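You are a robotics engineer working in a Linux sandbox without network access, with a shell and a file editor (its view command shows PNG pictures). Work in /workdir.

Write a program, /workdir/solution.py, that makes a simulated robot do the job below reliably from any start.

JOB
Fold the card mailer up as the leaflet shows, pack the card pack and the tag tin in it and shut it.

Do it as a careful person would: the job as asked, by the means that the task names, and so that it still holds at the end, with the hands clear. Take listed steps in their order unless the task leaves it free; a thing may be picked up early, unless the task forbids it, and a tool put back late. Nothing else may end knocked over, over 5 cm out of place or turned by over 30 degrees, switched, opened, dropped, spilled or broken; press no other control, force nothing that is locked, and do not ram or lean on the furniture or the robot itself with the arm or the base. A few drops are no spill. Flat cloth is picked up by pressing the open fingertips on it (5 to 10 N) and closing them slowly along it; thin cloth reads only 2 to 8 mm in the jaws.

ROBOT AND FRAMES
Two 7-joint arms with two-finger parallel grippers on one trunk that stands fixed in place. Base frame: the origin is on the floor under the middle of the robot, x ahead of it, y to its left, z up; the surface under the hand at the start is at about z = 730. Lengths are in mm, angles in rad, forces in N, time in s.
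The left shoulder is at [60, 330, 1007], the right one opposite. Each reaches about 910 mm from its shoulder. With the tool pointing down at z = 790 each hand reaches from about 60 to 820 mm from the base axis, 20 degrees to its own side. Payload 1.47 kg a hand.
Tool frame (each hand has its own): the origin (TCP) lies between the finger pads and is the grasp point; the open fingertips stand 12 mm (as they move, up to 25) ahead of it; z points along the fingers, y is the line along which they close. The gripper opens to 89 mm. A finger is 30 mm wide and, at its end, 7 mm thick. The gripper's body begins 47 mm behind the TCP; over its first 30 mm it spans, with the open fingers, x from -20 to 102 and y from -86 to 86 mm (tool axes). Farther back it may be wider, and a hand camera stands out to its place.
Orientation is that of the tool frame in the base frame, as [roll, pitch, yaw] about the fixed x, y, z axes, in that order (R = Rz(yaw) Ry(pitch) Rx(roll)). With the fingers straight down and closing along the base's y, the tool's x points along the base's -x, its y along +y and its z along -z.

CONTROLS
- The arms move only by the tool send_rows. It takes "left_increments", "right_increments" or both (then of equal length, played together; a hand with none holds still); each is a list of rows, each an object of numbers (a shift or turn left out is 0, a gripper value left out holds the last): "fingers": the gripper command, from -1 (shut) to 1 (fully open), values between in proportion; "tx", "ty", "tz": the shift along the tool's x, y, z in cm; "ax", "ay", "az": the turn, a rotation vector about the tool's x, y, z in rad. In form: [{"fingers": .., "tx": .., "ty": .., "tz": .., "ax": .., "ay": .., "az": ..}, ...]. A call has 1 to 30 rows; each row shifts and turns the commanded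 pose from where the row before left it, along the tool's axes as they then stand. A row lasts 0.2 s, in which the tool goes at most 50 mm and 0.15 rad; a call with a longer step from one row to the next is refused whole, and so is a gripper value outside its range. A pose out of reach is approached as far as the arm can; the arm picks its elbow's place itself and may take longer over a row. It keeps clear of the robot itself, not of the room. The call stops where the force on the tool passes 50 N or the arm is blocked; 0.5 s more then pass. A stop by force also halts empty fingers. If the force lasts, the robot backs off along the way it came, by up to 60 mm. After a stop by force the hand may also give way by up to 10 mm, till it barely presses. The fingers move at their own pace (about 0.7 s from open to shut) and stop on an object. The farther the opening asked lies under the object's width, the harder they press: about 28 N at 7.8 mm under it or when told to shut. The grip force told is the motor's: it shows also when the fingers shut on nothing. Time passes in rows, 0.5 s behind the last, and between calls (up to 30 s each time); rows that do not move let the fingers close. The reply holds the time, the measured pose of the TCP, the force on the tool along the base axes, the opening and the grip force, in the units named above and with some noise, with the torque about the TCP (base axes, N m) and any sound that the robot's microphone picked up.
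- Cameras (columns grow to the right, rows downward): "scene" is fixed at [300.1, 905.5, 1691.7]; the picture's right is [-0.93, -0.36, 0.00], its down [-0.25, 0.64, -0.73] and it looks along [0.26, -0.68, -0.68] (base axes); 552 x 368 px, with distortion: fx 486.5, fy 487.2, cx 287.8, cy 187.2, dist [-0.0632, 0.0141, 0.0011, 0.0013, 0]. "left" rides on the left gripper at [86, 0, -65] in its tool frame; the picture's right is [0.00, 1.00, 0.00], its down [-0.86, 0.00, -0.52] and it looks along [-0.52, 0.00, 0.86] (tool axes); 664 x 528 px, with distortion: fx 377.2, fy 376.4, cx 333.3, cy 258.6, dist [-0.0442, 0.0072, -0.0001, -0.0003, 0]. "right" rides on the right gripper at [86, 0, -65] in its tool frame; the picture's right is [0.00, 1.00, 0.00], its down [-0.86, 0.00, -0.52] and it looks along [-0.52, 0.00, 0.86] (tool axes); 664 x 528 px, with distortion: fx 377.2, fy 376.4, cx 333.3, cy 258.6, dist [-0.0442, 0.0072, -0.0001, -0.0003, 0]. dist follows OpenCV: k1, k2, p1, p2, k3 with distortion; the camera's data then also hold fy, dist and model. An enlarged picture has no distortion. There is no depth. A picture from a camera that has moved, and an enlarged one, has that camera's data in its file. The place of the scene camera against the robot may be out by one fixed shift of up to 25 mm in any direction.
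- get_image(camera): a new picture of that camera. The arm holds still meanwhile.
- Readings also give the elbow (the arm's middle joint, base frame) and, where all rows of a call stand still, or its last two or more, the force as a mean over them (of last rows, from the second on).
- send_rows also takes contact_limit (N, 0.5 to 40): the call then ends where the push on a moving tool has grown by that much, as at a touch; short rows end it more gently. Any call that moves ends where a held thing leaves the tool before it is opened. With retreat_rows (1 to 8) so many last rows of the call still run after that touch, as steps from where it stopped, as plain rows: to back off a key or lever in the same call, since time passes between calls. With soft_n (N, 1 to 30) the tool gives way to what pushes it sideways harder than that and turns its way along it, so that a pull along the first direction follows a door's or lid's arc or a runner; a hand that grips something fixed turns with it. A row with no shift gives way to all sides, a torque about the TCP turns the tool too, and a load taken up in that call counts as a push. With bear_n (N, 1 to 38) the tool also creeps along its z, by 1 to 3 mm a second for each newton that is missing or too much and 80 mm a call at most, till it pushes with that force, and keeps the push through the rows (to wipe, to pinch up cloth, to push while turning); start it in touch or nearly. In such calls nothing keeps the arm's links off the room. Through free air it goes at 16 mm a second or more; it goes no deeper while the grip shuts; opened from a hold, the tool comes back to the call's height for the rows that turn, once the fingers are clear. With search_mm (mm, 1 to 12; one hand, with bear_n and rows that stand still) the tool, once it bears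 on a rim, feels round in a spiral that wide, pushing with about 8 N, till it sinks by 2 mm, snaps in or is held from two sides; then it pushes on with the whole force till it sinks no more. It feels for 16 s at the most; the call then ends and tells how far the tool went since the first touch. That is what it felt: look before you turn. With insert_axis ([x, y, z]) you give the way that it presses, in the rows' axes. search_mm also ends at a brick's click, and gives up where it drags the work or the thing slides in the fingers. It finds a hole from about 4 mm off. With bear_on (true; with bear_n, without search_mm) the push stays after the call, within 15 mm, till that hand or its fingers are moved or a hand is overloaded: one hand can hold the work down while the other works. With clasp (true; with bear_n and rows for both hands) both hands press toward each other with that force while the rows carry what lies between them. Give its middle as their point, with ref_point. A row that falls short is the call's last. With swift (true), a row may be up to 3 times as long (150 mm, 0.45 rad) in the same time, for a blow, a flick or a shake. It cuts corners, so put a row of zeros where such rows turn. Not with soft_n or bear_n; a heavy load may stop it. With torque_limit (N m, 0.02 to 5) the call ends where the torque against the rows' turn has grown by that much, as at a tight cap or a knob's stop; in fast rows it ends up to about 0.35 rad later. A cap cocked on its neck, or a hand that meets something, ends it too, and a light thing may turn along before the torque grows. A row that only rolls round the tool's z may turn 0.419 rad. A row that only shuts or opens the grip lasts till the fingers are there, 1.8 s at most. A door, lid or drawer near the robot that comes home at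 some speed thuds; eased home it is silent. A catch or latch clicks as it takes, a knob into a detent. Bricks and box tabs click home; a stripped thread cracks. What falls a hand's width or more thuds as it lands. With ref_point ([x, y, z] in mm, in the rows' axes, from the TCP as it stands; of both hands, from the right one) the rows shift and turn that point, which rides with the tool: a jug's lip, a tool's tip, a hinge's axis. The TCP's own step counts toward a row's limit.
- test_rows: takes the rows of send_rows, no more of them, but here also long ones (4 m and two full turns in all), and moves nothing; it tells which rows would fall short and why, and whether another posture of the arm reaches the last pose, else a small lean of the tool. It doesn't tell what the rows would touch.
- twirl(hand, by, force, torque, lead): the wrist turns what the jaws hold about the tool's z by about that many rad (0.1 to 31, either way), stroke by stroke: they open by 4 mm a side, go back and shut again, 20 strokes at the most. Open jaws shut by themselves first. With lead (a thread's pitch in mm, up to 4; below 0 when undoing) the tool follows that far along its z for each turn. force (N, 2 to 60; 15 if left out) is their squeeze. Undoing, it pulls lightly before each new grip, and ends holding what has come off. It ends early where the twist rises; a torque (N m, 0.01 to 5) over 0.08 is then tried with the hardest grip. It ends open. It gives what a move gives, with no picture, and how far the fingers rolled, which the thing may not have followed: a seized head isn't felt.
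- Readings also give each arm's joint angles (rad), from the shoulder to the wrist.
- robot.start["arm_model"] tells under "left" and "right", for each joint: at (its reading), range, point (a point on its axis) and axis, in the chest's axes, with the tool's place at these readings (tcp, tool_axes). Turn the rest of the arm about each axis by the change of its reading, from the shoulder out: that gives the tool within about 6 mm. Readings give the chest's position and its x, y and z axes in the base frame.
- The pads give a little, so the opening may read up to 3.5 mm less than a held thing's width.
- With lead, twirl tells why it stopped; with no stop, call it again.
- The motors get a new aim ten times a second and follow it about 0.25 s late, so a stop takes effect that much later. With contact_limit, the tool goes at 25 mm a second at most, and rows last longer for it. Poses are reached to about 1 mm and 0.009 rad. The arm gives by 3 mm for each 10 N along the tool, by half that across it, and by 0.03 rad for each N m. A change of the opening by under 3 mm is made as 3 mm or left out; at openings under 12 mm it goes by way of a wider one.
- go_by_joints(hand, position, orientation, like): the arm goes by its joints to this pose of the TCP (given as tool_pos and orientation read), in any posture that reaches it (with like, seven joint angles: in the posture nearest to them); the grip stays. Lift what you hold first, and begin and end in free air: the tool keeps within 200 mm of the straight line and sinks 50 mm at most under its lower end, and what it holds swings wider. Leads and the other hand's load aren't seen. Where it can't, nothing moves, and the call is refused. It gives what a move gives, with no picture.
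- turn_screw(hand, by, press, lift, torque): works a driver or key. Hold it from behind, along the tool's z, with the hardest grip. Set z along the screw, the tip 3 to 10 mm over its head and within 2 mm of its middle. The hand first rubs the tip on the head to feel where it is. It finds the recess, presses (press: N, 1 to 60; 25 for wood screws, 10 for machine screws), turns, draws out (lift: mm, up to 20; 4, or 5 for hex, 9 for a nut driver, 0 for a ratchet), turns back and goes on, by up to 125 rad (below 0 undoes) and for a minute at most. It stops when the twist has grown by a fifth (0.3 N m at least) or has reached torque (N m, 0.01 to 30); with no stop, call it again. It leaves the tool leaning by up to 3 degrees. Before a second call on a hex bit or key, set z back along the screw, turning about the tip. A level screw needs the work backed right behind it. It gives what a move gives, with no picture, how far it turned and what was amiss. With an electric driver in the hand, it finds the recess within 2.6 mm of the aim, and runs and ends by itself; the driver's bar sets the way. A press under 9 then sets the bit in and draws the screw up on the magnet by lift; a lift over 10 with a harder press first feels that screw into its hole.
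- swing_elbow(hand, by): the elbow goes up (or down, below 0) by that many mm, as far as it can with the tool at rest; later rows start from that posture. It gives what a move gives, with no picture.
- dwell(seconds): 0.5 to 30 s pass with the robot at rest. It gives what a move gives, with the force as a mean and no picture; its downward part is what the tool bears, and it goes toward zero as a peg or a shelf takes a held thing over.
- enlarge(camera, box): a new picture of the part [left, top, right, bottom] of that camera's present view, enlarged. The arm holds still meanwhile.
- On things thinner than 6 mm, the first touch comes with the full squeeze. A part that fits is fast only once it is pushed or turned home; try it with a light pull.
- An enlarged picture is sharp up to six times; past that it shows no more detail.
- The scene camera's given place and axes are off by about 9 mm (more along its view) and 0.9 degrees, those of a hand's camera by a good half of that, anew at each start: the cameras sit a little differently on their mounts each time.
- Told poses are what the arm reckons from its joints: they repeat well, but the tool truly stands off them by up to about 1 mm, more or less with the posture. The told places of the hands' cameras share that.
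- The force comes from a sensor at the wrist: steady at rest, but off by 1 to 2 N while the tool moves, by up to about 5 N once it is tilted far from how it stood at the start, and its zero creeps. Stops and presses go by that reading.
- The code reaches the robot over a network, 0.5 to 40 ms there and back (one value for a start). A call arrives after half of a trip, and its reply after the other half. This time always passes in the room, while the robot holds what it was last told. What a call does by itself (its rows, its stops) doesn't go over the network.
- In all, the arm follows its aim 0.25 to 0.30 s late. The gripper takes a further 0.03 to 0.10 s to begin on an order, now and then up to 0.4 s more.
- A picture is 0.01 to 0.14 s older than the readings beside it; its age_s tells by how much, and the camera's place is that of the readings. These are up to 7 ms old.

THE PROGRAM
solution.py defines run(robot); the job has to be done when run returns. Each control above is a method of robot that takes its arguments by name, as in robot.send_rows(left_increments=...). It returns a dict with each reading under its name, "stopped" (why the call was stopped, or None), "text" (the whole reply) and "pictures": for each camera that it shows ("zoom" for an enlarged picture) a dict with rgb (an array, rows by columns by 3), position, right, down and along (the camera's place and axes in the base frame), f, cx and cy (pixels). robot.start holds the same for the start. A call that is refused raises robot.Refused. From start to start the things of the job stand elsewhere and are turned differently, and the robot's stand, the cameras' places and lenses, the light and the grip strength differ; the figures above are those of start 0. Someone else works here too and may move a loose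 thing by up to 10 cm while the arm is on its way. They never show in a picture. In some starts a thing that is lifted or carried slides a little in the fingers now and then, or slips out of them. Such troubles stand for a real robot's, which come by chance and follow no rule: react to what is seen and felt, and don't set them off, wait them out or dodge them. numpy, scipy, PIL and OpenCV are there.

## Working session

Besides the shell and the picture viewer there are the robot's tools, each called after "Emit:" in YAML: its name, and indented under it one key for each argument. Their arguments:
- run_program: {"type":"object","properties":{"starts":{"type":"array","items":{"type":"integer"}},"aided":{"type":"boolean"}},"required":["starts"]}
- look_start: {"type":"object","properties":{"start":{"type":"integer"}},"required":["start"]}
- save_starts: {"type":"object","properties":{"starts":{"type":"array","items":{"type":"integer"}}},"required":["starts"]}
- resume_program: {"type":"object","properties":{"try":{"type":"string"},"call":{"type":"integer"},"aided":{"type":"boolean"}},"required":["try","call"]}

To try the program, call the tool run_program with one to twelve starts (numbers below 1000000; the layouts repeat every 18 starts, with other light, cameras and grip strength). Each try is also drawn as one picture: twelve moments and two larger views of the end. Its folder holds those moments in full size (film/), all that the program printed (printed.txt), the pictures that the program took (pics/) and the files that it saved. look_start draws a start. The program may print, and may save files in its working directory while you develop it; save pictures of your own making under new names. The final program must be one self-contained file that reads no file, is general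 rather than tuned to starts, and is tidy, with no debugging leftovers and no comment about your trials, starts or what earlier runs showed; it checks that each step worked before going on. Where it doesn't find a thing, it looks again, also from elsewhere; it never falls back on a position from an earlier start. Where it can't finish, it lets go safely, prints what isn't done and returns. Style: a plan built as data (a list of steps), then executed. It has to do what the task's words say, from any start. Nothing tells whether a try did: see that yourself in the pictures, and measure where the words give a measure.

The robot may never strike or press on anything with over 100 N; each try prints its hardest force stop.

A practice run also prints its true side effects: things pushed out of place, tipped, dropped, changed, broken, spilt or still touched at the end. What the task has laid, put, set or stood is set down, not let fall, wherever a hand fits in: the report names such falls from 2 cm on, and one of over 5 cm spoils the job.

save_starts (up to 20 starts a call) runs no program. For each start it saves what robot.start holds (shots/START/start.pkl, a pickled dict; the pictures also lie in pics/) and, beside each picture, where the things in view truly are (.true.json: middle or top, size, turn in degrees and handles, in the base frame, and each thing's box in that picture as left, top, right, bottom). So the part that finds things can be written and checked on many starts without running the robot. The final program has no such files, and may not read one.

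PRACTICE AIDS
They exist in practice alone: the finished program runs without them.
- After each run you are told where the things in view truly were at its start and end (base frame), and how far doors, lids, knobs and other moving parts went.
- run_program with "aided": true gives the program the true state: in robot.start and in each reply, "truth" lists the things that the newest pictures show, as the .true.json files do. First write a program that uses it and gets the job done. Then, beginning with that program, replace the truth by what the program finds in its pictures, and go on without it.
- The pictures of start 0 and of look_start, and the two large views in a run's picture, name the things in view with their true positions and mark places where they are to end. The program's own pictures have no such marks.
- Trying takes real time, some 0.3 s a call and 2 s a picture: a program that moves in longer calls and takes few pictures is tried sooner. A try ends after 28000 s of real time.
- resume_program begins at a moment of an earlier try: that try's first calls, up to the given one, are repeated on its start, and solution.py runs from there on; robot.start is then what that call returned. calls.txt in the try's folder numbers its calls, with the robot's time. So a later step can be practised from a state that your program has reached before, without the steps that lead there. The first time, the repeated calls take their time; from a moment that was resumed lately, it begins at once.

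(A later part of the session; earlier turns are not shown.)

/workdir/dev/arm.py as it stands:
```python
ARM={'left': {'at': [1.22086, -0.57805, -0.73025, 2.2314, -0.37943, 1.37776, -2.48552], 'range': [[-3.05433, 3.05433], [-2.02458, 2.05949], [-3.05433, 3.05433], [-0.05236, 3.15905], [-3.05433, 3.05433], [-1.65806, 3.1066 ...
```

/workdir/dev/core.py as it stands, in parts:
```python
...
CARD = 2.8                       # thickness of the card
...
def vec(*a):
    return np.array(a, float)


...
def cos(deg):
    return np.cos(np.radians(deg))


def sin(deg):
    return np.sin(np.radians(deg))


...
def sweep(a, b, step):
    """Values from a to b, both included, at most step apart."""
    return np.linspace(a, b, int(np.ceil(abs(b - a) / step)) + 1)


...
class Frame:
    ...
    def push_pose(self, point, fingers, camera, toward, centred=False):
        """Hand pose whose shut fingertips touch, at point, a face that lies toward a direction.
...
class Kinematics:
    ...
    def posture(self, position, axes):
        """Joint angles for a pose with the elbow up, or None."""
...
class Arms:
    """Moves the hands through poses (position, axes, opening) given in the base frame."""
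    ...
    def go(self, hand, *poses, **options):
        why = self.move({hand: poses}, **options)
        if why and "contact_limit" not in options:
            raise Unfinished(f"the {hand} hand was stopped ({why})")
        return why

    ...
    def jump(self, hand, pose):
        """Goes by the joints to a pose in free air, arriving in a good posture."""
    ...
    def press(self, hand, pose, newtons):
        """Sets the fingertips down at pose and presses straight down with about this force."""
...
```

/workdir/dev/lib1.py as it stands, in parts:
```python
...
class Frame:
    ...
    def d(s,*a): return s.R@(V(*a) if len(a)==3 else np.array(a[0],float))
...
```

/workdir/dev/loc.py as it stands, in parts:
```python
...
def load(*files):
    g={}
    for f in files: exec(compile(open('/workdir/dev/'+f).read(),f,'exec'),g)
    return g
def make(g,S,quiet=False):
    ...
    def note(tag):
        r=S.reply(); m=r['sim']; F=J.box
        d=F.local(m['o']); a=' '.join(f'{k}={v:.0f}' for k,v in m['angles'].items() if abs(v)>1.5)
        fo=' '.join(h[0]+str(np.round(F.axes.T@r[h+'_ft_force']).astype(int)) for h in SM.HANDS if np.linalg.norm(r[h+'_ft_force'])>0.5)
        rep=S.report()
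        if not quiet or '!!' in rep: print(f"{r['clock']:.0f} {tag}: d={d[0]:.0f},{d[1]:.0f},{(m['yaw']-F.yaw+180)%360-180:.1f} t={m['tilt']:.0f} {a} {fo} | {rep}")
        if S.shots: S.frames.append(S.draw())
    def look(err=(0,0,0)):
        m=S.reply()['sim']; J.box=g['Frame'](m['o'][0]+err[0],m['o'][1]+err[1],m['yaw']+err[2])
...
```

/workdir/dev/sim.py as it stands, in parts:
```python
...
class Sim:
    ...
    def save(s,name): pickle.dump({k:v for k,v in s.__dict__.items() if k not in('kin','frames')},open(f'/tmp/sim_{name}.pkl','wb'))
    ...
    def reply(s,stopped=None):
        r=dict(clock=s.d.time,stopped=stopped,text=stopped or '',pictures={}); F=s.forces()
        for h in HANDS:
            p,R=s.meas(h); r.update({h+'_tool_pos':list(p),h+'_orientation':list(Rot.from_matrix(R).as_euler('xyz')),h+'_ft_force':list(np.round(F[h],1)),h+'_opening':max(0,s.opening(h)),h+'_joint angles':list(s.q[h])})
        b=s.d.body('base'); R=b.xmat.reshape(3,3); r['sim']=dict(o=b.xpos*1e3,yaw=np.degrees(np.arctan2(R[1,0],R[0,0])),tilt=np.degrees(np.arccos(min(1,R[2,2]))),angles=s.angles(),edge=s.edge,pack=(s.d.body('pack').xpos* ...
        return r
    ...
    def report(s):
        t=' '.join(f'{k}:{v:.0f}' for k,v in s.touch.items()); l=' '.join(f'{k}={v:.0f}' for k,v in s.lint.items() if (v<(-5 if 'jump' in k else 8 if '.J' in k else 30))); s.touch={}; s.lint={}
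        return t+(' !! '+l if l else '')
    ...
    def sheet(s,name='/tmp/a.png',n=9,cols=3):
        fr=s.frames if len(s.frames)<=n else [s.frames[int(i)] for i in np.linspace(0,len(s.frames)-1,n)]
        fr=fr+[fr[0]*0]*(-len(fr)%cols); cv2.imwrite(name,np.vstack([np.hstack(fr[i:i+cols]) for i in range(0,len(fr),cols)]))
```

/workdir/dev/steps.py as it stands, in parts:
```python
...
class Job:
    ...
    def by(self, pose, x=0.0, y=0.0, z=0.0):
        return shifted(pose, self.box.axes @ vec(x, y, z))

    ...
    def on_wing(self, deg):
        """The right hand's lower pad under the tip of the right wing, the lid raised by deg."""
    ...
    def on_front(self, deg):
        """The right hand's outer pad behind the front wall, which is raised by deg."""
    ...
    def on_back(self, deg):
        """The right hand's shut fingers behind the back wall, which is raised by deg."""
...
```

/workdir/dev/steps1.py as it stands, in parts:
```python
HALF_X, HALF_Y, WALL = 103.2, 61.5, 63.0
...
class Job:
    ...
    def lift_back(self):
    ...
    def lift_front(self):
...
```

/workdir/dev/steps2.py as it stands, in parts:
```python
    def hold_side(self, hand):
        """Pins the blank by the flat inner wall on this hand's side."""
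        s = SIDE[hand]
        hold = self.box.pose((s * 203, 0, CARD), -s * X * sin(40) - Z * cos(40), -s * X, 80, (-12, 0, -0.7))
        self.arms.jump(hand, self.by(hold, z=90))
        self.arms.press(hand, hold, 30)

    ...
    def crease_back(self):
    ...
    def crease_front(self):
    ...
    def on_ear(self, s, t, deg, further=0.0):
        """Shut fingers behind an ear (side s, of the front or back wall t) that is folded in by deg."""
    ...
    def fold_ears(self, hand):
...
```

```bash
cd /workdir; cat dev/steps1.py dev/steps2.py; cat dev/loc.py; cat /tmp/t.py
```

```text
HALF_X, HALF_Y, WALL = 103.2, 61.5, 63.0
SIDE = {"right": 1, "left": -1}


def panel(out, deg):
    """Direction and inner normal of a panel that lay along out and is folded up by deg."""
    return out * cos(deg) + Z * sin(deg), Z * cos(deg) - out * sin(deg)


class Job:
    def __init__(self, robot):
        self.arms = Arms(robot)

    def by(self, pose, x=0.0, y=0.0, z=0.0):
        return shifted(pose, self.box.axes @ vec(x, y, z))

    def fingertip(self, x, y, lean=0.0):
        """The left hand's shut fingers on the flat card, leaning toward the robot by lean."""
        return self.box.push_pose((x, y, CARD), Y * sin(lean) - Z * cos(lean), X, -Z)

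    def on_wing(self, deg):
        """The right hand's lower pad under the tip of the right wing, the lid raised by deg."""
        along, normal = panel(Y, deg)
        dip, pitch = np.interp(deg, (10, 70), (38, 8)), np.interp(deg, (15, 80), (0, 25))
        fingers = (-X * cos(pitch) - along * sin(pitch)) * cos(dip) - normal * sin(dip)
        opening = np.interp(deg, (10, 50), (OPEN, 26))
        point = vec(146, HALF_Y, 0) + 137 * along
        return self.box.pad_pose(point, fingers, X * sin(pitch) - along * cos(pitch), opening, -normal, 26)

    def lift_back(self):
        arms, by = self.arms, self.by
        tip, hold, under = self.fingertip(-30, -114), self.fingertip(0, -40, 35), self.on_wing(10)
        arms.jump("left", by(tip, z=60))
        arms.jump("right", by(under, x=45, z=70))
        arms.move({"left": [by(tip, z=8)], "right": [by(under, x=45)]})
        arms.go("left", by(tip, z=-7), step=4); self.note('seesaw')
        arms.go("right", under, step=20); self.note('under')
        arms.go("left", by(tip, z=4), step=4)
        arms.go("left", by(tip, z=25), by(hold, z=25)); self.note('released')
        arms.press("left", hold, 32); self.note('held')
        arms.go("right", *[self.on_wing(a) for a in sweep(10, 132, 8)]); self.note('A1')
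        arms.go("right", *[self.on_wing(a) for a in sweep(132, 60, 8)], by(self.on_wing(60), x=70)); self.note('A1 rel')

    def on_front(self, deg):
        """The right hand's outer pad behind the front wall, which is raised by deg."""
        along, normal = panel(-Y, deg)
        tilt = np.interp(deg, (0, 20, 50, 75, 110, 160), (27, 42, 44, 40, 22, 15))
        fingers = Y * sin(tilt) - Z * cos(tilt)
        face = vec(35, -HALF_Y, CARD / 2) - normal * CARD / 2
        tip = face + WALL * along + 17 * fingers if deg + tilt < 90 else face + 46 * along
        return self.box.pad_pose(tip, fingers, -X, np.interp(deg, (0, 25), (60, 26)), -Y - Z)

    def lift_front(self):
        arms, by = self.arms, self.by
        hold, start = self.fingertip(-10, 16, -6), self.on_front(0)
        arms.move({"left": [by(arms.aim["left"], z=25), by(hold, z=15)], "right": [arms.aim["right"], by(arms.aim["right"], 0, -80, 40)]})
        arms.press("left", hold, 32); self.note('held')
        arms.jump("right", by(start, 50, -25, 60)); self.note('jump')
        arms.go("right", by(start, 0, -20, 35), by(start, 0, -8, 0)); self.note('beside')
        arms.go("right", *[self.on_front(a) for a in sweep(0, 75, 5)]); self.note('B1')
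        last = self.on_front(28)
        arms.go("right", *[self.on_front(a) for a in sweep(75, 28, 10)], by(last, 0, -20, 15), by(last, 0, -25, 80)); self.note('B1 rel')

    def hold_side(self, hand):
        """Pins the blank by the flat inner wall on this hand's side."""
        s = SIDE[hand]
        hold = self.box.pose((s * 203, 0, CARD), -s * X * sin(40) - Z * cos(40), -s * X, 80, (-12, 0, -0.7))
        self.arms.jump(hand, self.by(hold, z=90))
        self.arms.press(hand, hold, 30)

    def on_back(self, deg):
        """The right hand's shut fingers behind the back wall, which is raised by deg."""
        along, normal = panel(Y, deg)
        off = np.interp(deg, (55, 90, 120, 160), (24, 38, 48, 72))
        pitch = np.interp(deg, (55, 90, 120), (36, 52, 70))
        fingers = (-X * cos(pitch) - along * sin(pitch)) * cos(off) + normal * sin(off)
        point = vec(78, HALF_Y, CARD / 2) + 50 * along - normal * CARD / 2
        return self.box.push_pose(point, fingers, along * cos(pitch) - X * sin(pitch), normal)

    def crease_back(self):
        arms, by = self.arms, self.by
        start = self.on_back(52)
        arms.jump("right", by(start, 110, 15, 70)); self.note('jump')
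        arms.go("right", by(start, 80, 8, 10), start); self.note('behind')
        arms.go("right", *[self.on_back(a) for a in sweep(52, 130, 8)]); self.note('130')
        arms.go("right", *[self.on_back(a) for a in sweep(130, 166, 4)]); self.note('A2')
        last = self.on_back(75)
        arms.go("right", *[self.on_back(a) for a in sweep(166, 75, 8)], by(last, 110, 15, 40)); self.note('A2 rel')

    def crease_front(self):
        arms, by = self.arms, self.by
        start = self.on_front(28)
        arms.go("right", by(arms.aim["right"], 20, -150, 30))
        arms.jump("right", by(start, 40, -30, 80)); self.note('jump')
        arms.go("right", by(start, 0, -24, 20), by(start, 0, -14, 0), *[self.on_front(a) for a in sweep(28, 130, 8)]); self.note('130')
        arms.go("right", *[self.on_front(a) for a in sweep(130, 166, 4)]); self.note('B2')
        last = self.on_front(72)
        arms.go("right", *[self.on_front(a) for a in sweep(166, 72, 8)], by(last, 0, -20, 60)); self.note('B2 rel')

    def on_ear(self, s, t, deg, further=0.0):
        """Shut fingers behind an ear (side s, of the front or back wall t) that is folded in by deg."""
        along = s * X * cos(deg) - t * Y * sin(deg)
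        normal = -s * X * sin(deg) - t * Y * cos(deg)
        out = np.interp(deg, (60, 150), (22, 8)) if t > 0 else np.interp(deg, (60, 150), (10, 0))
        ahead = np.interp(deg, (-40, 60, 110, 160), (-8, 0, 18, 37) if t > 0 else (20, 10, 0, -8))
        fingers = vec(-s * np.tan(np.radians(out)), np.tan(np.radians(ahead)), -1)
        point = vec(100 * s, HALF_Y * t, 17) + 38 * along + normal * (further - CARD / 2)
        return self.box.push_pose(point, fingers, s * X, normal, centred=True)

    def fold_ears(self, hand):
        arms, by, s = self.arms, self.by, SIDE[hand]
        for t in (1, -1):
            start = self.on_ear(s, t, -55)
            if t > 0:
                arms.go(hand, by(arms.aim[hand], s * 170, 0, 40))
                arms.jump(hand, by(start, s * 110, -40, 80)); self.note('jump')
                arms.go(hand, by(start, s * 60, 35, 40), by(start, s * 10, 25, 5)); self.note('behind')
            else:
                arms.go(hand, by(start, s * 15, -15, 65), by(start, 0, -8, 0)); self.note('behind')
            arms.go(hand, *[self.on_ear(s, t, a) for a in sweep(-55, 172, 14)], self.on_ear(s, t, 172, 5)); self.note('ear')
            last = self.on_ear(s, t, 70)
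            arms.go(hand, *[self.on_ear(s, t, a) for a in sweep(172, 70, 17)], by(last, s * 35, -t * 5, 65)); self.note('ear rel')

    def front_pinch(self, hand, opening):
        s = SIDE[hand]
        return self.box.pose((s * 48, -HALF_Y, 36), -s * X * sin(32) - Z * cos(32), -s * X, opening)

    def on_side(self, s, deg):
        """Shut fingers under a side wall that is raised, still unrolled, by deg."""
        along, normal = panel(s * X, deg)
        fingers, camera = self.roller(s, np.interp(deg, (40, 90), (48, 34)), np.interp(deg, (15, 70), (0, 25)))
        face = vec(s * HALF_X, -12, CARD / 2) - normal * CARD / 2
        inward = -s * X * cos(48) + Z * sin(48)
        back = np.sign(tool_axes(fingers, camera)[:, 1] @ inward)
        by_edge = self.box.pose(face + 130 * along, fingers, camera, 0, (0, back * 12.5, -24))
        by_tip = self.box.pose(face + 110 * along, fingers, camera, 0, (0, back * 9, -3))
        k = np.interp(deg, (35, 60), (0, 1))
        return (by_edge[0] * (1 - k) + by_tip[0] * k,) + by_tip[1:]

    @staticmethod
    def roller(s, out, ahead):
        down = -s * X * sin(out) - Z * cos(out)
        return down * cos(ahead) + Y * sin(ahead), Y * cos(ahead) - down * sin(ahead)

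    def on_inner(self, s, deg):
        """One finger on an inner wall rolled over by deg, the other ready outside the outer wall."""
        along, normal = Z * cos(deg) - s * X * sin(deg), -s * X * cos(deg) - Z * sin(deg)
        top = min(deg, 90)
        hinge = vec(s * HALF_X, -12, CARD / 2 + WALL) + 6.4 * (Z * cos(top) - s * X * sin(top))
        fingers, camera = self.roller(s, np.interp(deg, (0, 50, 85), (34, 16, 0)), 25)
        axes = tool_axes(fingers, camera)
        point = hinge + 42 * along - normal * CARD / 2
        opening = np.interp(deg, (20, 70), (0, 52)) if deg < 90 else HALF_X + 1 - s * point[0]
        inward = np.sign(axes[:, 1] @ (-s * X))
        thick = np.interp(deg, (0, 60, 90), (9, 6, 0.5))
        low = np.interp(deg, (0, 60, 135, 170), (0, -12, -12, 0))
        return self.box.pose(point, fingers, camera, opening, (low, inward * (opening / 2 + thick), -1))

    def fold_side(self, hand):
        arms, by, s = self.arms, self.by, SIDE[hand]
        other = HANDS[hand == "left"]
        over, under = self.front_pinch(other, 36), self.on_side(s, 14)
        arms.go(other, by(arms.aim[other], z=40))
        arms.jump(other, backed(by(over, z=30), 50))
        arms.go(hand, by(arms.aim[hand], s * 70, 0, 30))
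        arms.jump(hand, by(under, s * 45, 0, 70)); self.note('jumps')
        arms.move({other: [backed(over, 45), over], hand: [by(under, s * 45, 0, 30), by(under, s * 45)]})
        arms.grip(other, 0); self.note('pinched')
        held = arms.aim[other]
        pivot = self.box.world((-s * (HALF_X if self.done else 234), 0, 0))
        tilt = turn(self.box.axes @ Y, -s * (9 if self.done else 6.5))
        arms.go(other, (pivot + tilt @ (held[0] - pivot), tilt @ held[1], 0), step=10, angle=0.04); self.note('tilted')
        arms.go(hand, under, step=20); self.note('under')
        arms.go(other, held, by(held, z=-3), step=10, angle=0.04); self.note('down')
        arms.go(hand, *[self.on_side(s, a) for a in sweep(14, 90, 8)]); self.note('up')
        arms.go(hand, *[self.on_inner(s, a) for a in sweep(0, 90, 10)]); self.note('half')
        arms.go(hand, *[self.on_inner(s, a) for a in sweep(90, 160, 10)]); self.note('160')
        arms.go(hand, *[self.on_inner(s, a) for a in sweep(160, 180, 4)]); self.note('180')
        arms.grip(hand, 0); self.note('squeezed')
        arms.grip(hand, 30)
        arms.go(hand, backed(arms.aim[hand], 80)); self.note('out')
        arms.go(other, held)
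        arms.grip(other, 30)
        arms.go(other, backed(arms.aim[other], 60)); self.note('free')
        self.done = True
import sys,time; sys.path.insert(0,'/workdir/dev')
import sim as SM, numpy as np
def load(*files):
    g={}
    for f in files: exec(compile(open('/workdir/dev/'+f).read(),f,'exec'),g)
    return g
def make(g,S,quiet=False):
    S.start['chest position']=[0,0,1007]
    J=g['Job'](S)
    def note(tag):
        r=S.reply(); m=r['sim']; F=J.box
        d=F.local(m['o']); a=' '.join(f'{k}={v:.0f}' for k,v in m['angles'].items() if abs(v)>1.5)
        fo=' '.join(h[0]+str(np.round(F.axes.T@r[h+'_ft_force']).astype(int)) for h in SM.HANDS if np.linalg.norm(r[h+'_ft_force'])>0.5)
        rep=S.report()
        if not quiet or '!!' in rep: print(f"{r['clock']:.0f} {tag}: d={d[0]:.0f},{d[1]:.0f},{(m['yaw']-F.yaw+180)%360-180:.1f} t={m['tilt']:.0f} {a} {fo} | {rep}")
        if S.shots: S.frames.append(S.draw())
    def look(err=(0,0,0)):
        m=S.reply()['sim']; J.box=g['Frame'](m['o'][0]+err[0],m['o'][1]+err[1],m['yaw']+err[2])
    S.shots=False; J.note=note; J.look=look; look()
    return J
from loc import *
g=load('core.py','steps.py')
S=SM.Sim(o=(430,0),edge=345); J=make(g,S,quiet=True); J.lift_back(); J.lift_front(); S.save('B1')
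J=make(g,S); J.arms.reply=S.reply(); J.arms.aim={h:S.cmd[h]+(S.w[h],) for h in SM.HANDS}; S.shots=True; S.view=(60,25,0.8,(40,30,70))
try:
    J.arms.go('left',J.by(J.arms.aim['left'],z=40)); J.look(); J.hold_side('left'); J.note('held')
    J.arms.go('right',J.by(J.arms.aim['right'],220,60,40))
    J.crease_back(); J.crease_front(); S.save('B2'); J.fold_ears('right'); S.save('E1')
except Exception as x: print(repr(x)); J.note('x')
S.sheet(n=12,cols=4)
```

```bash
cd /workdir; ls runs/014_start3 runs/015_start3 runs/016_start3 | head -80; cat dev/lib0.py dev/lib1.py dev/vis.py
```

```text
runs/014_start3:
calls.txt
film
film.png
pics
printed.txt
solution.py
z1.pkl
z1.png

runs/015_start3:
calls.txt
film
film.png
pics
printed.txt
solution.py
z1.pkl
z1.png

runs/016_start3:
calls.txt
film
film.png
pics
printed.txt
solution.py
import numpy as np, cv2, pickle
from scipy.spatial.transform import Rotation as Rot

def V(*a): return np.array(a, float)
def unit(v): v=np.asarray(v,float); return v/np.linalg.norm(v)
def axes(z, x):
    z=unit(z); x=np.asarray(x,float); x=unit(x-z*(x@z)); return np.column_stack([x,np.cross(z,x),z])
def rot(axis,deg): return Rot.from_rotvec(unit(axis)*np.radians(deg)).as_matrix()
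def tip_ahead(w):
    s=(w/2-9)/55; return 55*np.sqrt(1-s*s)-29.9
def gcmd(w): return float(np.clip(w/44.45-1,-1,1))
HANDS=('left','right')
class Bot:
    def __init__(s, robot):
        s.robot=robot; s.r=robot.start; s.cmd={}; s.n=0; s.log=[]
        s.w={h:s.r[h+'_opening'] for h in HANDS}
        for h in HANDS: s.sync(h)
    def meas(s,h):
        return np.array(s.r[h+'_tool_pos'],float), Rot.from_euler('xyz',s.r[h+'_orientation']).as_matrix()
    def sync(s,h): s.cmd[h]=s.meas(h)
    def force(s,h): return np.array(s.r[h+'_ft_force'])
    def call(s,name,**kw):
        r=getattr(s.robot,name)(**kw); s.n+=1
        if 'left_tool_pos' in r: s.r=r
        s.last=r
        return r
    def rows(s,h,way,step,astep):
        p,R=s.cmd[h]; out=[]
        return out
    def go(s, step=40., astep=0.14, **kw):
        """left=[(p,R,w)], right=[...]; equal number of waypoints"""
        ways={h:kw.pop(h) for h in HANDS if h in kw}
        ways={h:(w if isinstance(w,list) else [w]) for h,w in ways.items()}
        cur={h:s.cmd[h] for h in ways}; seq={h:[] for h in ways}
        for k in range(max(len(w) for w in ways.values())):
            n=1; tg={}
            for h,w in ways.items():
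                t=w[min(k,len(w)-1)]; p=cur[h][0] if t[0] is None else np.array(t[0],float); R=cur[h][1] if t[1] is None else t[1]
                rv=Rot.from_matrix(cur[h][1].T@R).as_rotvec()
                tg[h]=(p,R,rv,t[2] if len(t)>2 else None)
                n=max(n,int(np.ceil(np.linalg.norm(p-cur[h][0])/step-1e-6)),int(np.ceil(np.linalg.norm(rv)/astep-1e-6)))
            for h,(p,R,rv,w) in tg.items():
                p0,R0=cur[h]
                for i in range(1,n+1):
                    seq[h].append((p0+(p-p0)*i/n, R0@Rot.from_rotvec(rv*i/n).as_matrix(), w))
                cur[h]=(p,R)
        N=len(next(iter(seq.values())))
        a=-30
        while a+30<N:
            a+=30
            args={}
            for h in ways:
                p0,R0=s.cmd[h]; rows=[]
                for p,R,w in seq[h][a:a+30]:
                    t=R0.T@(p-p0)/10; rv=Rot.from_matrix(R0.T@R).as_rotvec()
                    row=dict(tx=t[0],ty=t[1],tz=t[2],ax=rv[0],ay=rv[1],az=rv[2])
                    row={k:float(v) for k,v in row.items()}
                    if w is not None: row['fingers']=gcmd(w); s.w[h]=w
                    rows.append(row); p0,R0=p,R
                args[h+'_increments']=rows; s.cmd[h]=(p0,R0)
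            r=s.call('send_rows',**args,**kw)
            extra=[l for l in r['text'].split('\n') if ':' not in l[:22] and 'joints allow' not in l and 'still pressing' not in l and l.strip()]
            if extra and not r['stopped']: print('NOTE',extra)
            for h in ways:
                if h+' hand out of reach' in r['text']: s.sync(h)
            if r['stopped'] and 'held thing left' in r['stopped']:
                k=int(r['stopped'].split('row ')[1].split()[0]); print('(left tool)')
                for h in HANDS: s.sync(h)
                import copy
                kw2={h:[(p,R,w) for p,R,w in seq[h][a+k-1:]] for h in ways}
                return s.go(step=step,astep=astep,**kw2,**kw)
            if r['stopped']:
                ('as much as was asked' in r['stopped']) or print('STOP',r['stopped'][:160])
                for h in ways: s.sync(h)
                return r
        return r
    def show(s,tag='',hs=HANDS):
        o=f"[{s.n} t={s.r['clock']:.1f}] {tag}"
        for h in hs:
            p,R=s.meas(h)
            o+=f" | {h[0]} p={np.round(p,1)} e={np.round(p-s.cmd[h][0],1)} a={np.linalg.norm(Rot.from_matrix(R.T@s.cmd[h][1]).as_rotvec()):.3f} F={s.force(h)} w={s.r[h+'_opening']}"
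        print(o)
    def truth(s):
        return {t['name'].replace('card mailer ',''):t for t in s.last.get('truth',[])} if hasattr(s,'last') else {t['name'].replace('card mailer ',''):t for t in s.r.get('truth',[])}
    def angles(s):
        T=s.truth(); o={''.join(w[0] for w in k.split()):t['now'] for k,t in T.items() if 'now' in t}
        m=T.get('card mailer',{})
        return f"{m.get('centre')} {m.get('yaw')} tilt {m.get('tilt')} "+' '.join(f'{k}={v:.0f}' for k,v in sorted(o.items()) if abs(v)>0.6)
    def pic(s,name,cam,box=None):
        r=s.call('enlarge',camera=cam,box=[int(v) for v in box]) if box is not None else s.call('get_image',camera=cam)
        p=r['pictures']['zoom' if box is not None else cam]
        cv2.imwrite(name+'.png',p['rgb'][:,:,::-1])
        pickle.dump(({k:v for k,v in p.items() if k!='rgb'},{k:v for k,v in s.r.items() if k not in('pictures','text','arm_model')}),open(name+'.pkl','wb'))
        return p
    def zoom(s,name,P,rad):
        c=s.robot.start['pictures'].get('scene') if 'scene' in s.robot.start.get('pictures',{}) else None
        if c is None:
            if not hasattr(s,'sc'): s.sc=s.call('get_image',camera='scene')['pictures']['scene']
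            c=s.sc
        d=np.array(P)-c['position']; z=d@c['along']; u=c['cx']+c['f']*(d@c['right'])/z; v=c['cy']+c['f']*(d@c['down'])/z; k=c['f']*rad/z
        return s.pic(name,'scene',[max(0,u-1.5*k),max(0,v-k),min(552,u+1.5*k),min(368,v+k)])
DOWN=V(0,0,-1)
class Kin:
    def __init__(s,m,chest):
        s.at=np.array(m['at']); s.rng=np.array(m['range']); s.pt=np.array(m['point'])+chest; s.ax=np.array([unit(a) for a in m['axis']])
        s.tcp=np.array(m['tcp'])+chest; s.R=Rot.from_matrix(np.array(m['tool_axes']).T).as_matrix()
    def fk(s,q):
        R=np.eye(3); t=np.zeros(3); P=[]; A=[]
        Rs=Rot.from_rotvec(s.ax*(q-s.at)[:,None]).as_matrix()
        for i in range(7):
            P.append(R@s.pt[i]+t); A.append(R@s.ax[i])
            t=t+R@(s.pt[i]-Rs[i]@s.pt[i]); R=R@Rs[i]
        return R@s.tcp+t, R@s.R, np.array(P), np.array(A)
    def ik(s,p,R,q,n=60):
        q=np.array(q,float)
        for _ in range(n):
            p0,R0,P,A=s.fk(q)
            e=np.r_[(p-p0)/300,Rot.from_matrix(R@R0.T).as_rotvec()]
            if np.linalg.norm(e)<2e-4: break
            J=np.vstack([np.cross(A,p0-P).T/300,A.T])
            d=J.T@np.linalg.solve(J@J.T+1e-3*np.eye(6),e)
            q=q+d*min(1,0.3/np.abs(d).max())
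        q=(q+np.pi)%(2*np.pi)-np.pi
        return q,np.linalg.norm(e)
    def nice(s,p,R):
        best=None
        for j1 in (-0.5,0,0.5,1.0):
            for j7 in (-2,0,2):
                q,e=s.ik(p,R,[j1,0,0,1.8,0,1.3,j7])
                if e>1e-3: continue
                m=np.minimum(q-s.rng[:,0],s.rng[:,1]-q).min()
                c=q[2]**2+0.3*q[4]**2+20*max(0,0.35-m)
                if best is None or c<best[0]: best=(c,q)
        return None if best is None else best[1]
def jump(b,h,p,R):
    if not hasattr(b,'kin'): b.kin={k:Kin(b.robot.start['arm_model'][k],V(0,0,1007)) for k in HANDS} if 'arm_model' in b.robot.start else {k:Kin(ARM[k],V(0,0,1007)) for k in HANDS}
    q=b.kin[h].nice(np.array(p,float),R)
    r=b.call('go_by_joints',hand=h,position=[float(v) for v in p],orientation=[float(v) for v in Rot.from_matrix(R).as_euler('xyz')],like=[float(v) for v in q])
    b.sync(h); print('jump',h,np.round(q,2),r[h+'_joint angles'],r['stopped'])
class Frame:
    def __init__(s,o,yaw): s.o=V(o[0],o[1],730); s.R=rot((0,0,1),yaw)
    def p(s,*a): return s.o+s.R@(V(*a) if len(a)==3 else np.array(a[0],float))
    def d(s,*a): return s.R@(V(*a) if len(a)==3 else np.array(a[0],float))
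    def loc(s,p): return s.R.T@(np.array(p)-s.o)
    def tip(s,t,z,x,w=0,off=(0,0)):
        R=s.R@axes(z,x); return (s.p(t)-R@V(off[0],off[1],tip_ahead(w)),R,w)
def true_frame(b):
    T=b.truth(); m=T['card mailer']; c=np.array(m['centre'][:2]); yaw=m['yaw']
    return Frame(c,yaw)
import numpy as np, cv2, pickle, json
def project(c,P):
    P=np.asarray(P,float); d=P-np.asarray(c['position']); z=d@np.asarray(c['along']); x=d@np.asarray(c['right'])/z; y=d@np.asarray(c['down'])/z
    if 'dist' in c:
        k1,k2,p1,p2,k3=c['dist']; r=x*x+y*y; g=1+r*(k1+r*(k2+r*k3))
        x,y=x*g+2*p1*x*y+p2*(r+2*x*x), y*g+p1*(r+2*y*y)+2*p2*x*y
    return np.stack([c['cx']+c['f']*x, c['cy']+c.get('fy',c['f'])*y],-1)
def ortho(c,im,o,yaw,xr,yr,res,z):
    xs=np.arange(xr[0],xr[1],res); ys=np.arange(yr[1],yr[0],-res); X,Y=np.meshgrid(xs,ys); a=np.radians(yaw)
    P=np.stack([o[0]+X*np.cos(a)-Y*np.sin(a),o[1]+X*np.sin(a)+Y*np.cos(a),0*X+z],-1)
    uv=project(c,P).astype(np.float32)
    return cv2.remap(im,uv[...,0],uv[...,1],cv2.INTER_CUBIC)
```

View /workdir/start0/pics/000_scene.png

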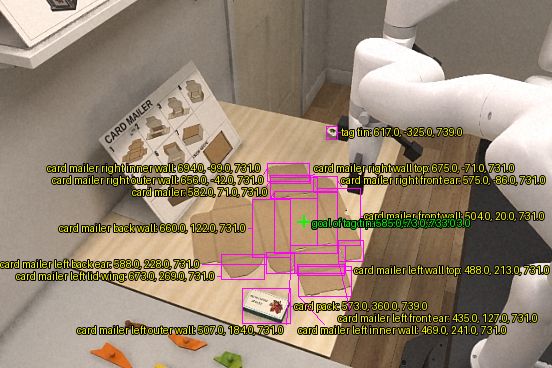

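```bash
cd /workdir; cat > /tmp/k.py <<'E'
from loc import *
from arm import ARM
np.set_printoptions(precision=2,suppress=True)
for h in ARM: print(h,np.array(ARM[h]['range']).T, np.array(ARM[h]['point'])[[0,1,3]], np.array(ARM[h]['axis'])[0])
g=load('core.py','steps.py')
S=SM.Sim(o=(430,0),edge=345); J=make(g,S,quiet=True)
K=J.arms.model['right']
for nm,p in [('back52',J.by(J.on_back(52),110,15,70))]+[(a,J.on_back(a)) for a in (52,90,130,166)]+[(a,J.on_front(a)) for a in (0,28,90,166)]+[(a,J.on_wing(a)) for a in (10,70,132)]:
    print(nm,K.posture(p[0],p[1]))
E
dev/r /tmp/k.py; cat dev/e10.py | head -70
```

```text
left [[-3.05 -2.02 -3.05 -0.05 -3.05 -1.66 -3.05]
 [ 3.05  2.06  3.05  3.16  3.05  3.11  3.05]] [[ 60.  330.    0. ]
 [ 60.  330.    0. ]
 [ 49.2 461.6 266.8]] [ 0.  0. -1.]
right [[-3.05 -2.02 -3.05 -0.05 -3.05 -1.66 -3.05]
 [ 3.05  2.06  3.05  3.16  3.05  3.11  3.05]] [[  60.  -330.     0. ]
 [  60.  -330.     0. ]
 [ 108.3 -304.5  292.6]] [0. 0. 1.]
back52 [-0.23  1.2   0.2   0.98  0.72  2.05 -1.52]
52 [-0.    1.28  0.11  1.04  0.88  1.87 -1.58]
90 [ 0.11  0.84  0.13  1.48  0.57  1.49 -1.82]
130 [ 0.35  0.41  0.09  2.03  0.34  0.89 -1.64]
166 [ 0.53  0.28  0.03  2.37  0.14  0.39 -1.47]
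0 [ 0.93  0.22 -0.06  2.56 -1.44  0.34  0.67]
28 [ 1.    0.14  0.08  2.63 -1.62  0.65  1.  ]
90 [ 0.87  0.07 -0.03  2.57 -1.33  0.42  0.49]
166 [ 0.84  0.27 -0.14  2.42 -0.48  0.29 -0.41]
10 [0.01 0.68 0.15 1.84 1.26 0.84 2.18]
70 [-0.16  0.41  0.13  2.15  1.29  1.22  0.96]
132 [-0.69  0.95  0.36  2.65 -1.41 -1.08  1.87]
UP=V(0,0,1)
def fine_frame(b):
    T=b.truth(); m=T['card mailer']; return Frame(m['centre'][:2],m['yaw'])
def run(robot):
    b=Bot(robot); F=Frame((460,53),-94.3)
    def st(tag,h='right'):
        print(tag,np.round(F.R.T@b.force(h),1),np.round(F.loc(b.meas(h)[0])-F.loc(b.cmd[h][0]),1),b.angles())
    def hold(X,Y,z,x,n=35):
        P=F.tip((X,Y,120),z,x,88.9); jump(b,'left',P[0],P[1])
        b.go(left=[F.tip((X,Y,8),z,x,88.9)]); b.go(left=F.tip((X,Y,-1),z,x,88.9),step=4)
        b.call('send_rows',left_increments=[{}]*4,bear_n=n,bear_on=True); st('hold','left'); print(b.r['left_torque'])
    def pad(P,e,al,x,w=30):
        al=np.radians(al); z=-e*np.sin(al)+DOWN*np.cos(al); sy=np.sign(axes(z,x)[:,1]@e)
        return F.tip(P,z,x,w,(0,sy*(w/2+1)))
    def lift(H,e,R,x,dl,angs,al=6):
        def P(a,d):
            a=np.radians(a); return pad(H+(R-d)*(e*np.cos(a)+UP*np.sin(a))+1.4*UP-0.9*(UP*np.cos(a)-e*np.sin(a)),e,al,x)
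        Q=pad(H+(R+8)*e+100*UP,e,al,x); jump(b,'right',Q[0],Q[1])
        b.go(right=[pad(H+(R+8)*e+40*UP,e,al,x),pad(H+(R+8)*e+5*UP,e,al,x)],step=20); st('air')
        b.go(right=pad(H+(R+8)*e+0*UP,e,al,x),step=2); st('table')
        for d in (0,dl/2,dl): b.go(right=P(0,d),step=2); st(f' d={d}')
        a0=0
        for a in angs:
            b.go(right=[P(t,dl) for t in np.linspace(a0,a,4)[1:]],step=6); st(f' a={a}'); a0=a
        b.go(right=[P(a,-15),(F.p(H+(R+25)*e+170*UP),None)]); st(' rel')
    b.go(right=(V(400,-250,1000),None))
    hold(35,22,(0,-0.15,-1),(0,1,0))
    lift(V(35,-61.5,0),V(0,-1,0),63,V(-1,0,0),5,(5,12,25,45))
    b.go(left=(b.cmd['left'][0]+V(0,0,60),None))
    hold(10,0,(0,0,-1),(0,1,0))
    lift(V(103.2,0,0),V(1,0,0),132,V(0,1,0),4,(4,10,20,35))
```

```bash
cd /workdir; python3 - <<'E'
s=open('dev/steps2.py').read()
s=s.replace("point = vec(78, HALF_Y, CARD / 2) + 50 * along - normal * CARD / 2","point = vec(78, HALF_Y, CARD / 2) + np.interp(deg, (115, 170), (56, 46)) * along - normal * CARD / 2")
a=s.index("    def on_ear"); b=s.index("    def fold_ears")
s=s[:a]+'''    def on_ear(self, s, t, deg, further=0.0):
        """Shut fingers behind an ear (side s, of the front or back wall t) that is folded in by deg."""
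        along = s * X * cos(deg) - t * Y * sin(deg)
        normal = -s * X * sin(deg) - t * Y * cos(deg)
        marks = (-55, 0, 45, 90, 130, 170)
        lean = np.interp(deg, marks, (45, 42, 30, 20, 27, 36) if t > 0 else (15, 10, 5, 0, 0, 0))
        way = np.interp(deg, marks, (0, 10, 45, 75, 90, 90) if t > 0 else (90,) * 6)
        fingers = -(s * X * cos(way) - Y * sin(way)) * sin(lean) - Z * cos(lean)
        point = vec(100 * s, HALF_Y * t, 26) + 38 * along + normal * (further - CARD / 2)
        return self.box.push_pose(point, fingers, s * X * sin(way) + Y * cos(way), normal, centred=True)

'''+s[b:]
s=s.replace('''                arms.go(hand, by(arms.aim[hand], s * 170, 0, 40))
                arms.jump(hand, by(start, s * 110, -40, 80)); self.note('jump')
                arms.go(hand, by(start, s * 60, 35, 40), by(start, s * 10, 25, 5)); self.note('behind')''','''                arms.go(hand, by(arms.aim[hand], s * 170, 0, 40))
                arms.jump(hand, by(start, s * 110, -60, 80)); self.note('jump')
                arms.go(hand, by(start, s * 70, 20, 40), by(start, s * 5, 15, 0)); self.note('behind')''')
open('dev/steps2.py','w').write(s)
s=open('dev/steps1.py').read()
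s=s.replace("else face + 46 * along","else face + np.interp(deg, (115, 170), (54, 44)) * along")
open('dev/steps1.py','w').write(s)
E
cat dev/steps1.py dev/steps2.py > dev/steps.py; time dev/r /tmp/t.py
```

```text
8 seesaw: d=-0,-1,0.0 t=8 front=-4 l[0 0 3] | L_plate>front:3 !! l.J7=7 l.J4=6 r.J7=4
12 released: d=-0,-1,-0.0 t=4   | L_plate>front:3 R_pad>rwing:0 !! l.J4=6
15 held: d=-0,-0,0.1 t=0 back=6 lid=3 rwing=5 l[ 0  0 25] r[ 0  0 -1] | R_pad>rwing:1 L_plate>base:17 L_pad>base:9 !! l.J4=7
20 A1: d=-1,-0,0.4 t=0 back=123 lid=10 rwing=13 l[-1  0 25] r[2 2 1] | L_plate>base:16 L_pad>base:9 R_pad>rwing:3 !! r.J4=4
22 A1 rel: d=-1,-0,0.4 t=0 back=59 rwing=7 l[-1  0 25] | L_plate>base:16 L_pad>base:9 R_pad>rwing:2 !! r.J4=4
26 held: d=-1,-0,0.4 t=0 back=59 rwing=7 l[ 0  1 28] | L_plate>base:28 L_pad>base:9 !! l.J4=7
29 jump: d=-1,-0,0.4 t=0 back=59 rwing=7 l[ 0  1 28] | L_plate>base:28 !! r.J4=3
30 beside: d=-1,-0,0.4 t=0 back=59 rwing=7 l[ 0  1 28] | L_plate>base:28 !! r.J4=4
33 B1: d=-1,0,0.4 t=0 front=72 back=58 rwing=6 l[ 0  1 28] r[ 0 -4 -4] | L_plate>base:32 R_pad>front:7 !! r.J4=5
35 B1 rel: d=-1,0,0.4 t=0 front=36 back=58 rwing=6 l[ 0  1 28] | L_plate>base:28 R_pad>front:5 !! r.J4=4
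41 held: d=-0,-0,-0.0 t=0 front=36 back=58 rwing=6 l[ 0  0 27] | L_plate>base:28 L_pad>linner:27 !! l.J4=6 l.J7=5
45 jump: d=-0,-0,-0.0 t=0 front=36 back=58 rwing=6 l[ 0  0 27] | L_pad>linner:27 !! r.jump=-62 r.J4=-31 r.platform=-67
47 behind: d=-0,-0,-0.0 t=0 front=36 back=58 rwing=6 l[ 0  0 27] | L_pad>linner:27 !! r.J2=7 r.table=27
49 130: d=-0,-2,-0.6 t=0 front=36 back=123 rwing=7 l[ 0  0 27] r[0 3 4] | L_pad>linner:27 R_knuckle>rwing:1 R_bar>back:2 R_plate>back:5 !! r.J2=8 r.table=27
52 A2: d=-0,-2,-0.6 t=0 front=36 back=153 rbear=-13 rwing=7 lbear=-13 l[ 0  0 27] r[ 0  0 24] | R_plate>back:13 L_pad>linner:27 R_pad>back:10
55 A2 rel: d=-0,-3,-0.8 t=0 front=35 back=80 rwing=7 l[ 0  0 27] | R_pad>back:10 R_plate>back:12 L_pad>linner:27 R_bar>lid:1
59 jump: d=-0,-3,-0.8 t=0 front=35 back=80 rwing=6 l[ 0  0 27] | L_pad>linner:27 !! r.J4=3
63 130: d=-1,9,2.2 t=1 front=118 back=80 rwing=6 l[-1  3 27] r[ 5 -5  1] | L_pad>linner:28 R_pad>front:7 !! r.J4=4
65 B2: d=-1,10,2.5 t=0 front=148 back=80 rfear=-8 rwing=6 lfear=-8 l[-1  2 27] r[ 1  2 24] | R_pad>front:18 L_pad>linner:27 R_plate>front:2 !! r.J4=7
68 B2 rel: d=-1,13,3.2 t=0 front=78 back=80 rwing=6 l[ 0  2 27] | R_plate>front:2 R_pad>front:18 L_pad>linner:28 !! r.J4=5
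74 jump: d=-1,13,3.2 t=0 front=78 back=79 rwing=6 l[ 0  1 27] | L_pad>linner:27 !! r.jump=-62 r.J4=-31 r.table=0 r.platform=-97
75 behind: d=-1,13,3.2 t=0 front=78 back=79 rwing=6 l[ 0  1 27] | L_pad>linner:27
81 ear: d=-1,10,2.6 t=0 front=77 back=65 rbear=150 rwing=6 l[ 0  0 27] r[-1 -2  1] | L_pad>linner:27 R_plate>rbear:4 R_knuckle>rwing:1 R_pad>rbear:2 !! r.J4=7
83 ear rel: d=-1,10,2.6 t=0 front=77 back=73 rbear=80 rwing=6 l[ 0  0 27] | R_pad>rbear:2 R_plate>rbear:2 L_pad>linner:27 !! r.jump=-5 r.J5=6
85 behind: d=-1,10,2.6 t=0 front=77 back=74 rbear=80 rwing=6 l[ 0  0 27] | L_pad>linner:27 !! r.J5=4 r.J4=7
89 ear: d=-1,12,3.1 t=0 front=59 back=74 rfear=175 rbear=80 rwing=6 l[-1  0 27] r[0 1 1] | L_pad>linner:28 R_bar>rfear:3 R_plate>rfear:16 !! r.J4=7 r.J5=8 r.J6=7
91 ear rel: d=-1,12,3.1 t=0 front=69 back=74 rfear=99 rbear=80 rwing=6 l[-1  0 27] | R_bar>rfear:2 L_pad>linner:27 R_plate>rfear:1 !! r.J6=7 r.J5=6
real	0m16.990s
user	0m17.146s
sys	0m0.036s
```

```bash
cd /workdir; python3 - <<'E'
import json,glob
for k in range(18):
    T={}
    for f in glob.glob(f'shots/{k}/pics/*.true.json'):
        j=json.load(open(f)); 
        for t in (j if isinstance(j,list) else j.get('things',j.get('truth',[]))): T[t['name']]=t
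    g=lambda n:(T[n].get('centre')[:2],T[n].get('yaw')) if n in T else None
    print(k,g('card mailer'),g('card pack'),g('tag tin'),[n for n in T if not n.startswith('card') and n!='tag tin'])
print(T['card mailer']); print(T['card mailer back wall'])
E
sed -n 1,12p runs/016_start3/calls.txt | cut -c1-200
```

```text
0 ([582.0, 71.0], -57.0) ([573.0, 360.0], 0.0) ([617.0, -325.0], -72.0) []
1 ([551.0, -29.0], -117.0) ([575.0, 329.0], -158.0) ([618.0, -317.0], -65.0) []
2 ([453.0, 27.0], -59.0) ([524.0, 372.0], -141.0) ([546.0, -242.0], -80.0) []
3 ([460.0, 53.0], -94.0) ([536.0, 424.0], -73.0) ([560.0, -211.0], -87.0) []
4 ([463.0, 53.0], -93.0) ([545.0, 360.0], -151.0) ([565.0, -277.0], -70.0) []
5 ([555.0, -3.0], -101.0) ([596.0, 290.0], 56.0) ([632.0, -329.0], -86.0) ['leaf frame', 'large silicone mat', 'leaf pane']
6 ([398.0, 33.0], -108.0) ([469.0, 413.0], 10.0) ([519.0, -233.0], -112.0) []
7 ([446.0, 111.0], -119.0) ([486.0, 425.0], -139.0) ([549.0, -181.0], -90.0) ['leaf pane']
8 ([482.0, -89.0], -60.0) ([531.0, 279.0], -155.0) ([502.0, -366.0], -100.0) []
9 ([544.0, 113.0], -58.0) ([585.0, 413.0], -159.0) ([632.0, -201.0], -91.0) []
10 ([539.0, -70.0], 31.0) ([564.0, 295.0], 13.0) ([530.0, -338.0], -90.0) []
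11 ([559.0, 27.0], -119.0) ([648.0, 336.0], 117.0) ([599.0, -310.0], -108.0) ['leaf pane']
12 ([573.0, -30.0], -81.0) ([652.0, 276.0], 18.0) ([661.0, -371.0], -88.0) ['leaf pane', 'leaf frame', 'large silicone mat']
13 ([449.0, 48.0], -62.0) ([518.0, 355.0], -13.0) ([513.0, -232.0], -79.0) ['leaf pane']
14 ([578.0, 150.0], -58.0) ([586.0, 396.0], -93.0) ([619.0, -247.0], -65.0) []
15 ([555.0, 54.0], -58.0) ([637.0, 398.0], -82.0) ([627.0, -274.0], -80.0) ['leaf pane']
16 ([482.0, 66.0], -96.0) ([598.0, 388.0], -116.0) ([616.0, -249.0], -62.0) ['leaf pane']
17 ([483.0, 50.0], -108.0) ([532.0, 350.0], -105.0) ([583.0, -319.0], -69.0) []
{'name': 'card mailer', 'centre': [483.0, 50.0, 731.0], 'size': [206.0, 123.0, 3.0], 'yaw': -108.0, 'tilt': 0, 'foot_top_z': [730.0, 733.0], 'box': [74, 127, 268, 275]}
{'name': 'card mailer back wall', 'centre': [572.0, 22.0, 731.0], 'moves': 'turns', 'axis': [-0.3, -0.95, 0.0], 'pivot': [542.0, 32.0, 731.0], 'now': -0.0, 'shut_open': [90.0, 0.0], 'box': [79, 232, 244, 312]}
1 1.8 s send_rows
2 5.8 s go_by_joints
3 7.0 s send_rows
4 8.2 s send_rows
5 9.5 s send_rows
6 13.1 s go_by_joints
7 14.8 s send_rows
8 16.0 s send_rows
9 17.6 s send_rows
10 18.5 s send_rows
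11 19.5 s send_rows
12 20.6 s send_rows
```

```bash
cd /workdir; python3 - <<'E'
s=open('dev/steps2.py').read()
s=s.replace("self.arms.press(hand, hold, 30)","self.arms.press(hand, hold, 37)")
s=s.replace("-s * X, 80, (-12","-s * X, 86, (-12")
s=s.replace("sweep(130, 166, 4)","sweep(130, 176, 4)").replace("sweep(166, 75, 8)","sweep(176, 75, 8)").replace("sweep(166, 72, 8)","sweep(176, 72, 8)")
s=s.replace("pitch = np.interp(deg, (55, 90, 120), (36, 52, 70))","pitch = np.interp(deg, (55, 90, 120), (30, 50, 70))")
s=s.replace("HALF_Y * t, 26)","HALF_Y * t, 22)")
open('dev/steps2.py','w').write(s)
s=open('dev/steps1.py').read()
s=s.replace("face = vec(35, -HALF_Y","face = vec(self.front_x, -HALF_Y").replace("        self.arms = Arms(robot)\n","        self.arms = Arms(robot); self.front_x=35; self.done=False\n")
open('dev/steps1.py','w').write(s)
E
cat dev/steps1.py dev/steps2.py > dev/steps.py
cat > /tmp/t.py <<'E'
from loc import *
g=load('core.py','steps.py')
S=SM.Sim(o=(460,0),edge=375); J=make(g,S,quiet=True); J.note=lambda t:None; J.lift_back(); J.lift_front(); S.save('B1'); S.report()
J=make(g,S); J.arms.reply=S.reply(); J.arms.aim={h:S.cmd[h]+(S.w[h],) for h in SM.HANDS}; S.shots=True; S.view=(60,25,0.8,(40,30,70))
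try:
    J.arms.go('left',J.by(J.arms.aim['left'],z=40)); J.look(); J.hold_side('left'); J.note('held')
    J.arms.go('right',J.by(J.arms.aim['right'],120,60,20))
    J.crease_back(); J.front_x=-35; J.crease_front(); S.save('B2'); J.look(); J.fold_ears('right'); S.save('E1')
    J.arms.go('left',J.by(J.arms.aim['left'],z=60)); J.look(); J.hold_side('right'); J.note('held'); J.fold_ears('left');J.arms.go('right',J.by(J.arms.aim['right'],z=60)); S.save('E2')
except Exception as x: print(repr(x)); J.note('x')
S.sheet(n=12,cols=4)
E
dev/r /tmp/t.py | grep -v -E "^[0-9]+ (behind|jump|held)[^!]*$" | sed -E 's/[LR]_pad>.inner:[0-9]+//; s/[lr]\[[ 0-9-]+ 3[0-9]\]//'
```

```text
41 held: d=-0,-0,-0.0 t=0 front=36 back=58 rwing=6  | L_plate>base:28  !! l.J4=7 l.J7=5
45 jump: d=-0,-0,-0.0 t=0 front=36 back=58 rwing=6  |  !! r.J4=3 r.J2=6
46 behind: d=-0,-0,-0.0 t=0 front=36 back=58 rwing=6  r[0 0 2] |  R_body>table:2 !! r.J2=5 r.table=16
48 130: d=-0,-2,-0.6 t=0 front=36 back=123 rwing=7  r[0 3 4] | R_body>table:2  R_bar>lid:1 R_knuckle>rwing:1 R_bar>back:3 R_plate>back:6 !! r.J2=6 r.table=16
51 A2: d=-0,-2,-0.6 t=0 front=36 back=166 rbear=-80 rwing=7 lbear=-80  r[ 0 -6 18] | R_plate>back:13  R_pad>back:14 !! r.J4=8
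55 A2 rel: d=-0,-3,-0.7 t=0 front=35 back=91 rbear=-41 rwing=6 lbear=-41  | R_pad>back:6 R_plate>back:13  !! r.J4=8
59 jump: d=-0,-3,-0.7 t=0 front=35 back=91 rbear=-41 rwing=6 lbear=-41  |  !! r.J4=5
63 130: d=0,4,0.9 t=2 front=126 back=91 rbear=-41 rwing=6 lbear=-41 louter=2  r[ 3 -6  0] |  R_pad>front:6 !! r.J4=6
66 B2: d=-0,4,1.0 t=0 front=162 back=91 rfear=-30 rbear=-41 rwing=6 lfear=-30 lbear=-41  r[ 3  5 26] | R_pad>front:18  R_plate>front:11
69 B2 rel: d=-0,5,1.1 t=0 front=90 back=91 rfear=-19 rbear=-40 rwing=6 lfear=-19 lbear=-40  | R_plate>front:11 R_pad>front:13  !! r.J4=7
72 jump: d=0,-0,0.0 t=0 front=90 back=91 rfear=-19 rbear=-40 rwing=6 lfear=-19 lbear=-40  |  !! r.J4=3
79 ear: d=-0,-1,-0.2 t=1 front=89 back=81 rfear=-19 rbear=171 rwing=5 lfear=-19 lbear=-40  r[ 0 -1  0] |  R_link>rbear:0 R_plate>rbear:3 R_body>rwing:5 R_knuckle>rwing:7 !! r.J4=7
82 ear rel: d=-0,-1,-0.2 t=0 front=89 back=81 rfear=-19 rbear=96 rwing=6 lfear=-19 lbear=-40  | R_plate>rbear:1  !! r.J4=5
83 behind: d=-0,-1,-0.2 t=0 front=89 back=81 rfear=-19 rbear=96 rwing=6 lfear=-19 lbear=-40  |  !! r.jump=-7 r.J4=3 r.J7=2
88 ear: d=-3,14,3.5 t=0 front=99 back=83 rfear=-5 rbear=96 rwing=6 lfear=-19 lbear=-40  r[ 0 -1  0] |  R_bar>rfear:5 R_plate>rfear:14 R_pad>rfear:5 R_pad>front:13 R_plate>front:7 R_bar>front:4 !! r.J7=2 r.J4=4
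90 ear rel: d=-2,15,3.9 t=0 front=90 back=84 rfear=-4 rbear=95 rwing=6 lfear=-18 lbear=-40  | R_bar>front:6  R_plate>front:6 R_pad>front:3 R_plate>rfear:5 R_bar>rfear:4 !! r.J4=7
97 held: d=0,-0,0.0 t=0 front=89 back=84 rfear=-4 rbear=95 rwing=6 lfear=-18 lbear=-40  |  R_pad>rinner:33 !! l.J7=6 r.J4=7 r.J7=6
100 jump: d=0,-0,0.0 t=0 front=89 back=84 rfear=-4 rbear=95 rwing=6 lfear=-18 lbear=-40  |  !! l.J7=6
107 ear: d=0,-1,0.2 t=0 front=89 back=79 rfear=-4 rbear=95 rwing=6 lfear=-18 lbear=170 l[ 0 -1  0]  |  L_link>lbear:1 L_plate>lbear:3 L_knuckle>lwing:1
110 ear rel: d=0,-1,0.2 t=0 front=88 back=82 rfear=-4 rbear=95 rwing=6 lfear=-18 lbear=95  | L_plate>lbear:1  !! l.J5=7
111 behind: d=0,-1,0.2 t=0 front=88 back=82 rfear=-4 rbear=95 rwing=6 lfear=-18 lbear=95  |  !! l.J5=6
116 ear: d=3,13,-3.4 t=0 front=100 back=83 rfear=-5 rbear=95 rwing=6 lfear=-5 lbear=95 l[ 0 -1  0]  |  L_bar>lfear:5 L_plate>lfear:9 L_pad>lfear:8 L_plate>front:8 L_pad>front:2 L_bar>front:4 !! l.J5=7
118 ear rel: d=2,15,-3.8 t=0 front=90 back=83 rfear=-5 rbear=95 rwing=6 lfear=-4 lbear=95  | L_bar>front:5  L_plate>front:7 L_pad>front:2 L_plate>lfear:4 L_bar>lfear:4 !! l.J5=6
```

```bash
cd /workdir; sed -i 's/(55, 90, 120), (30, 50, 70)/(55, 90, 120), (37, 52, 70)/' dev/steps2.py; cat dev/steps1.py dev/steps2.py > dev/steps.py
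cat > /tmp/t2.py <<'E'
from loc import *
g=load('core.py','steps.py')
S=SM.Sim(o=(460,0),edge=375); S.load('B2')
J=make(g,S); J.arms.reply=S.reply(); J.arms.aim={h:S.cmd[h]+(S.w[h],) for h in SM.HANDS}; S.view=(0,75,1.1,(90,0,40)); S.film=[S.d.time+4.5,0.9]
J.note=lambda t:None
J.fold_ears('right')
S.sheet(n=16,cols=4)
E
dev/r /tmp/t2.py
```

```text
(no output)
```

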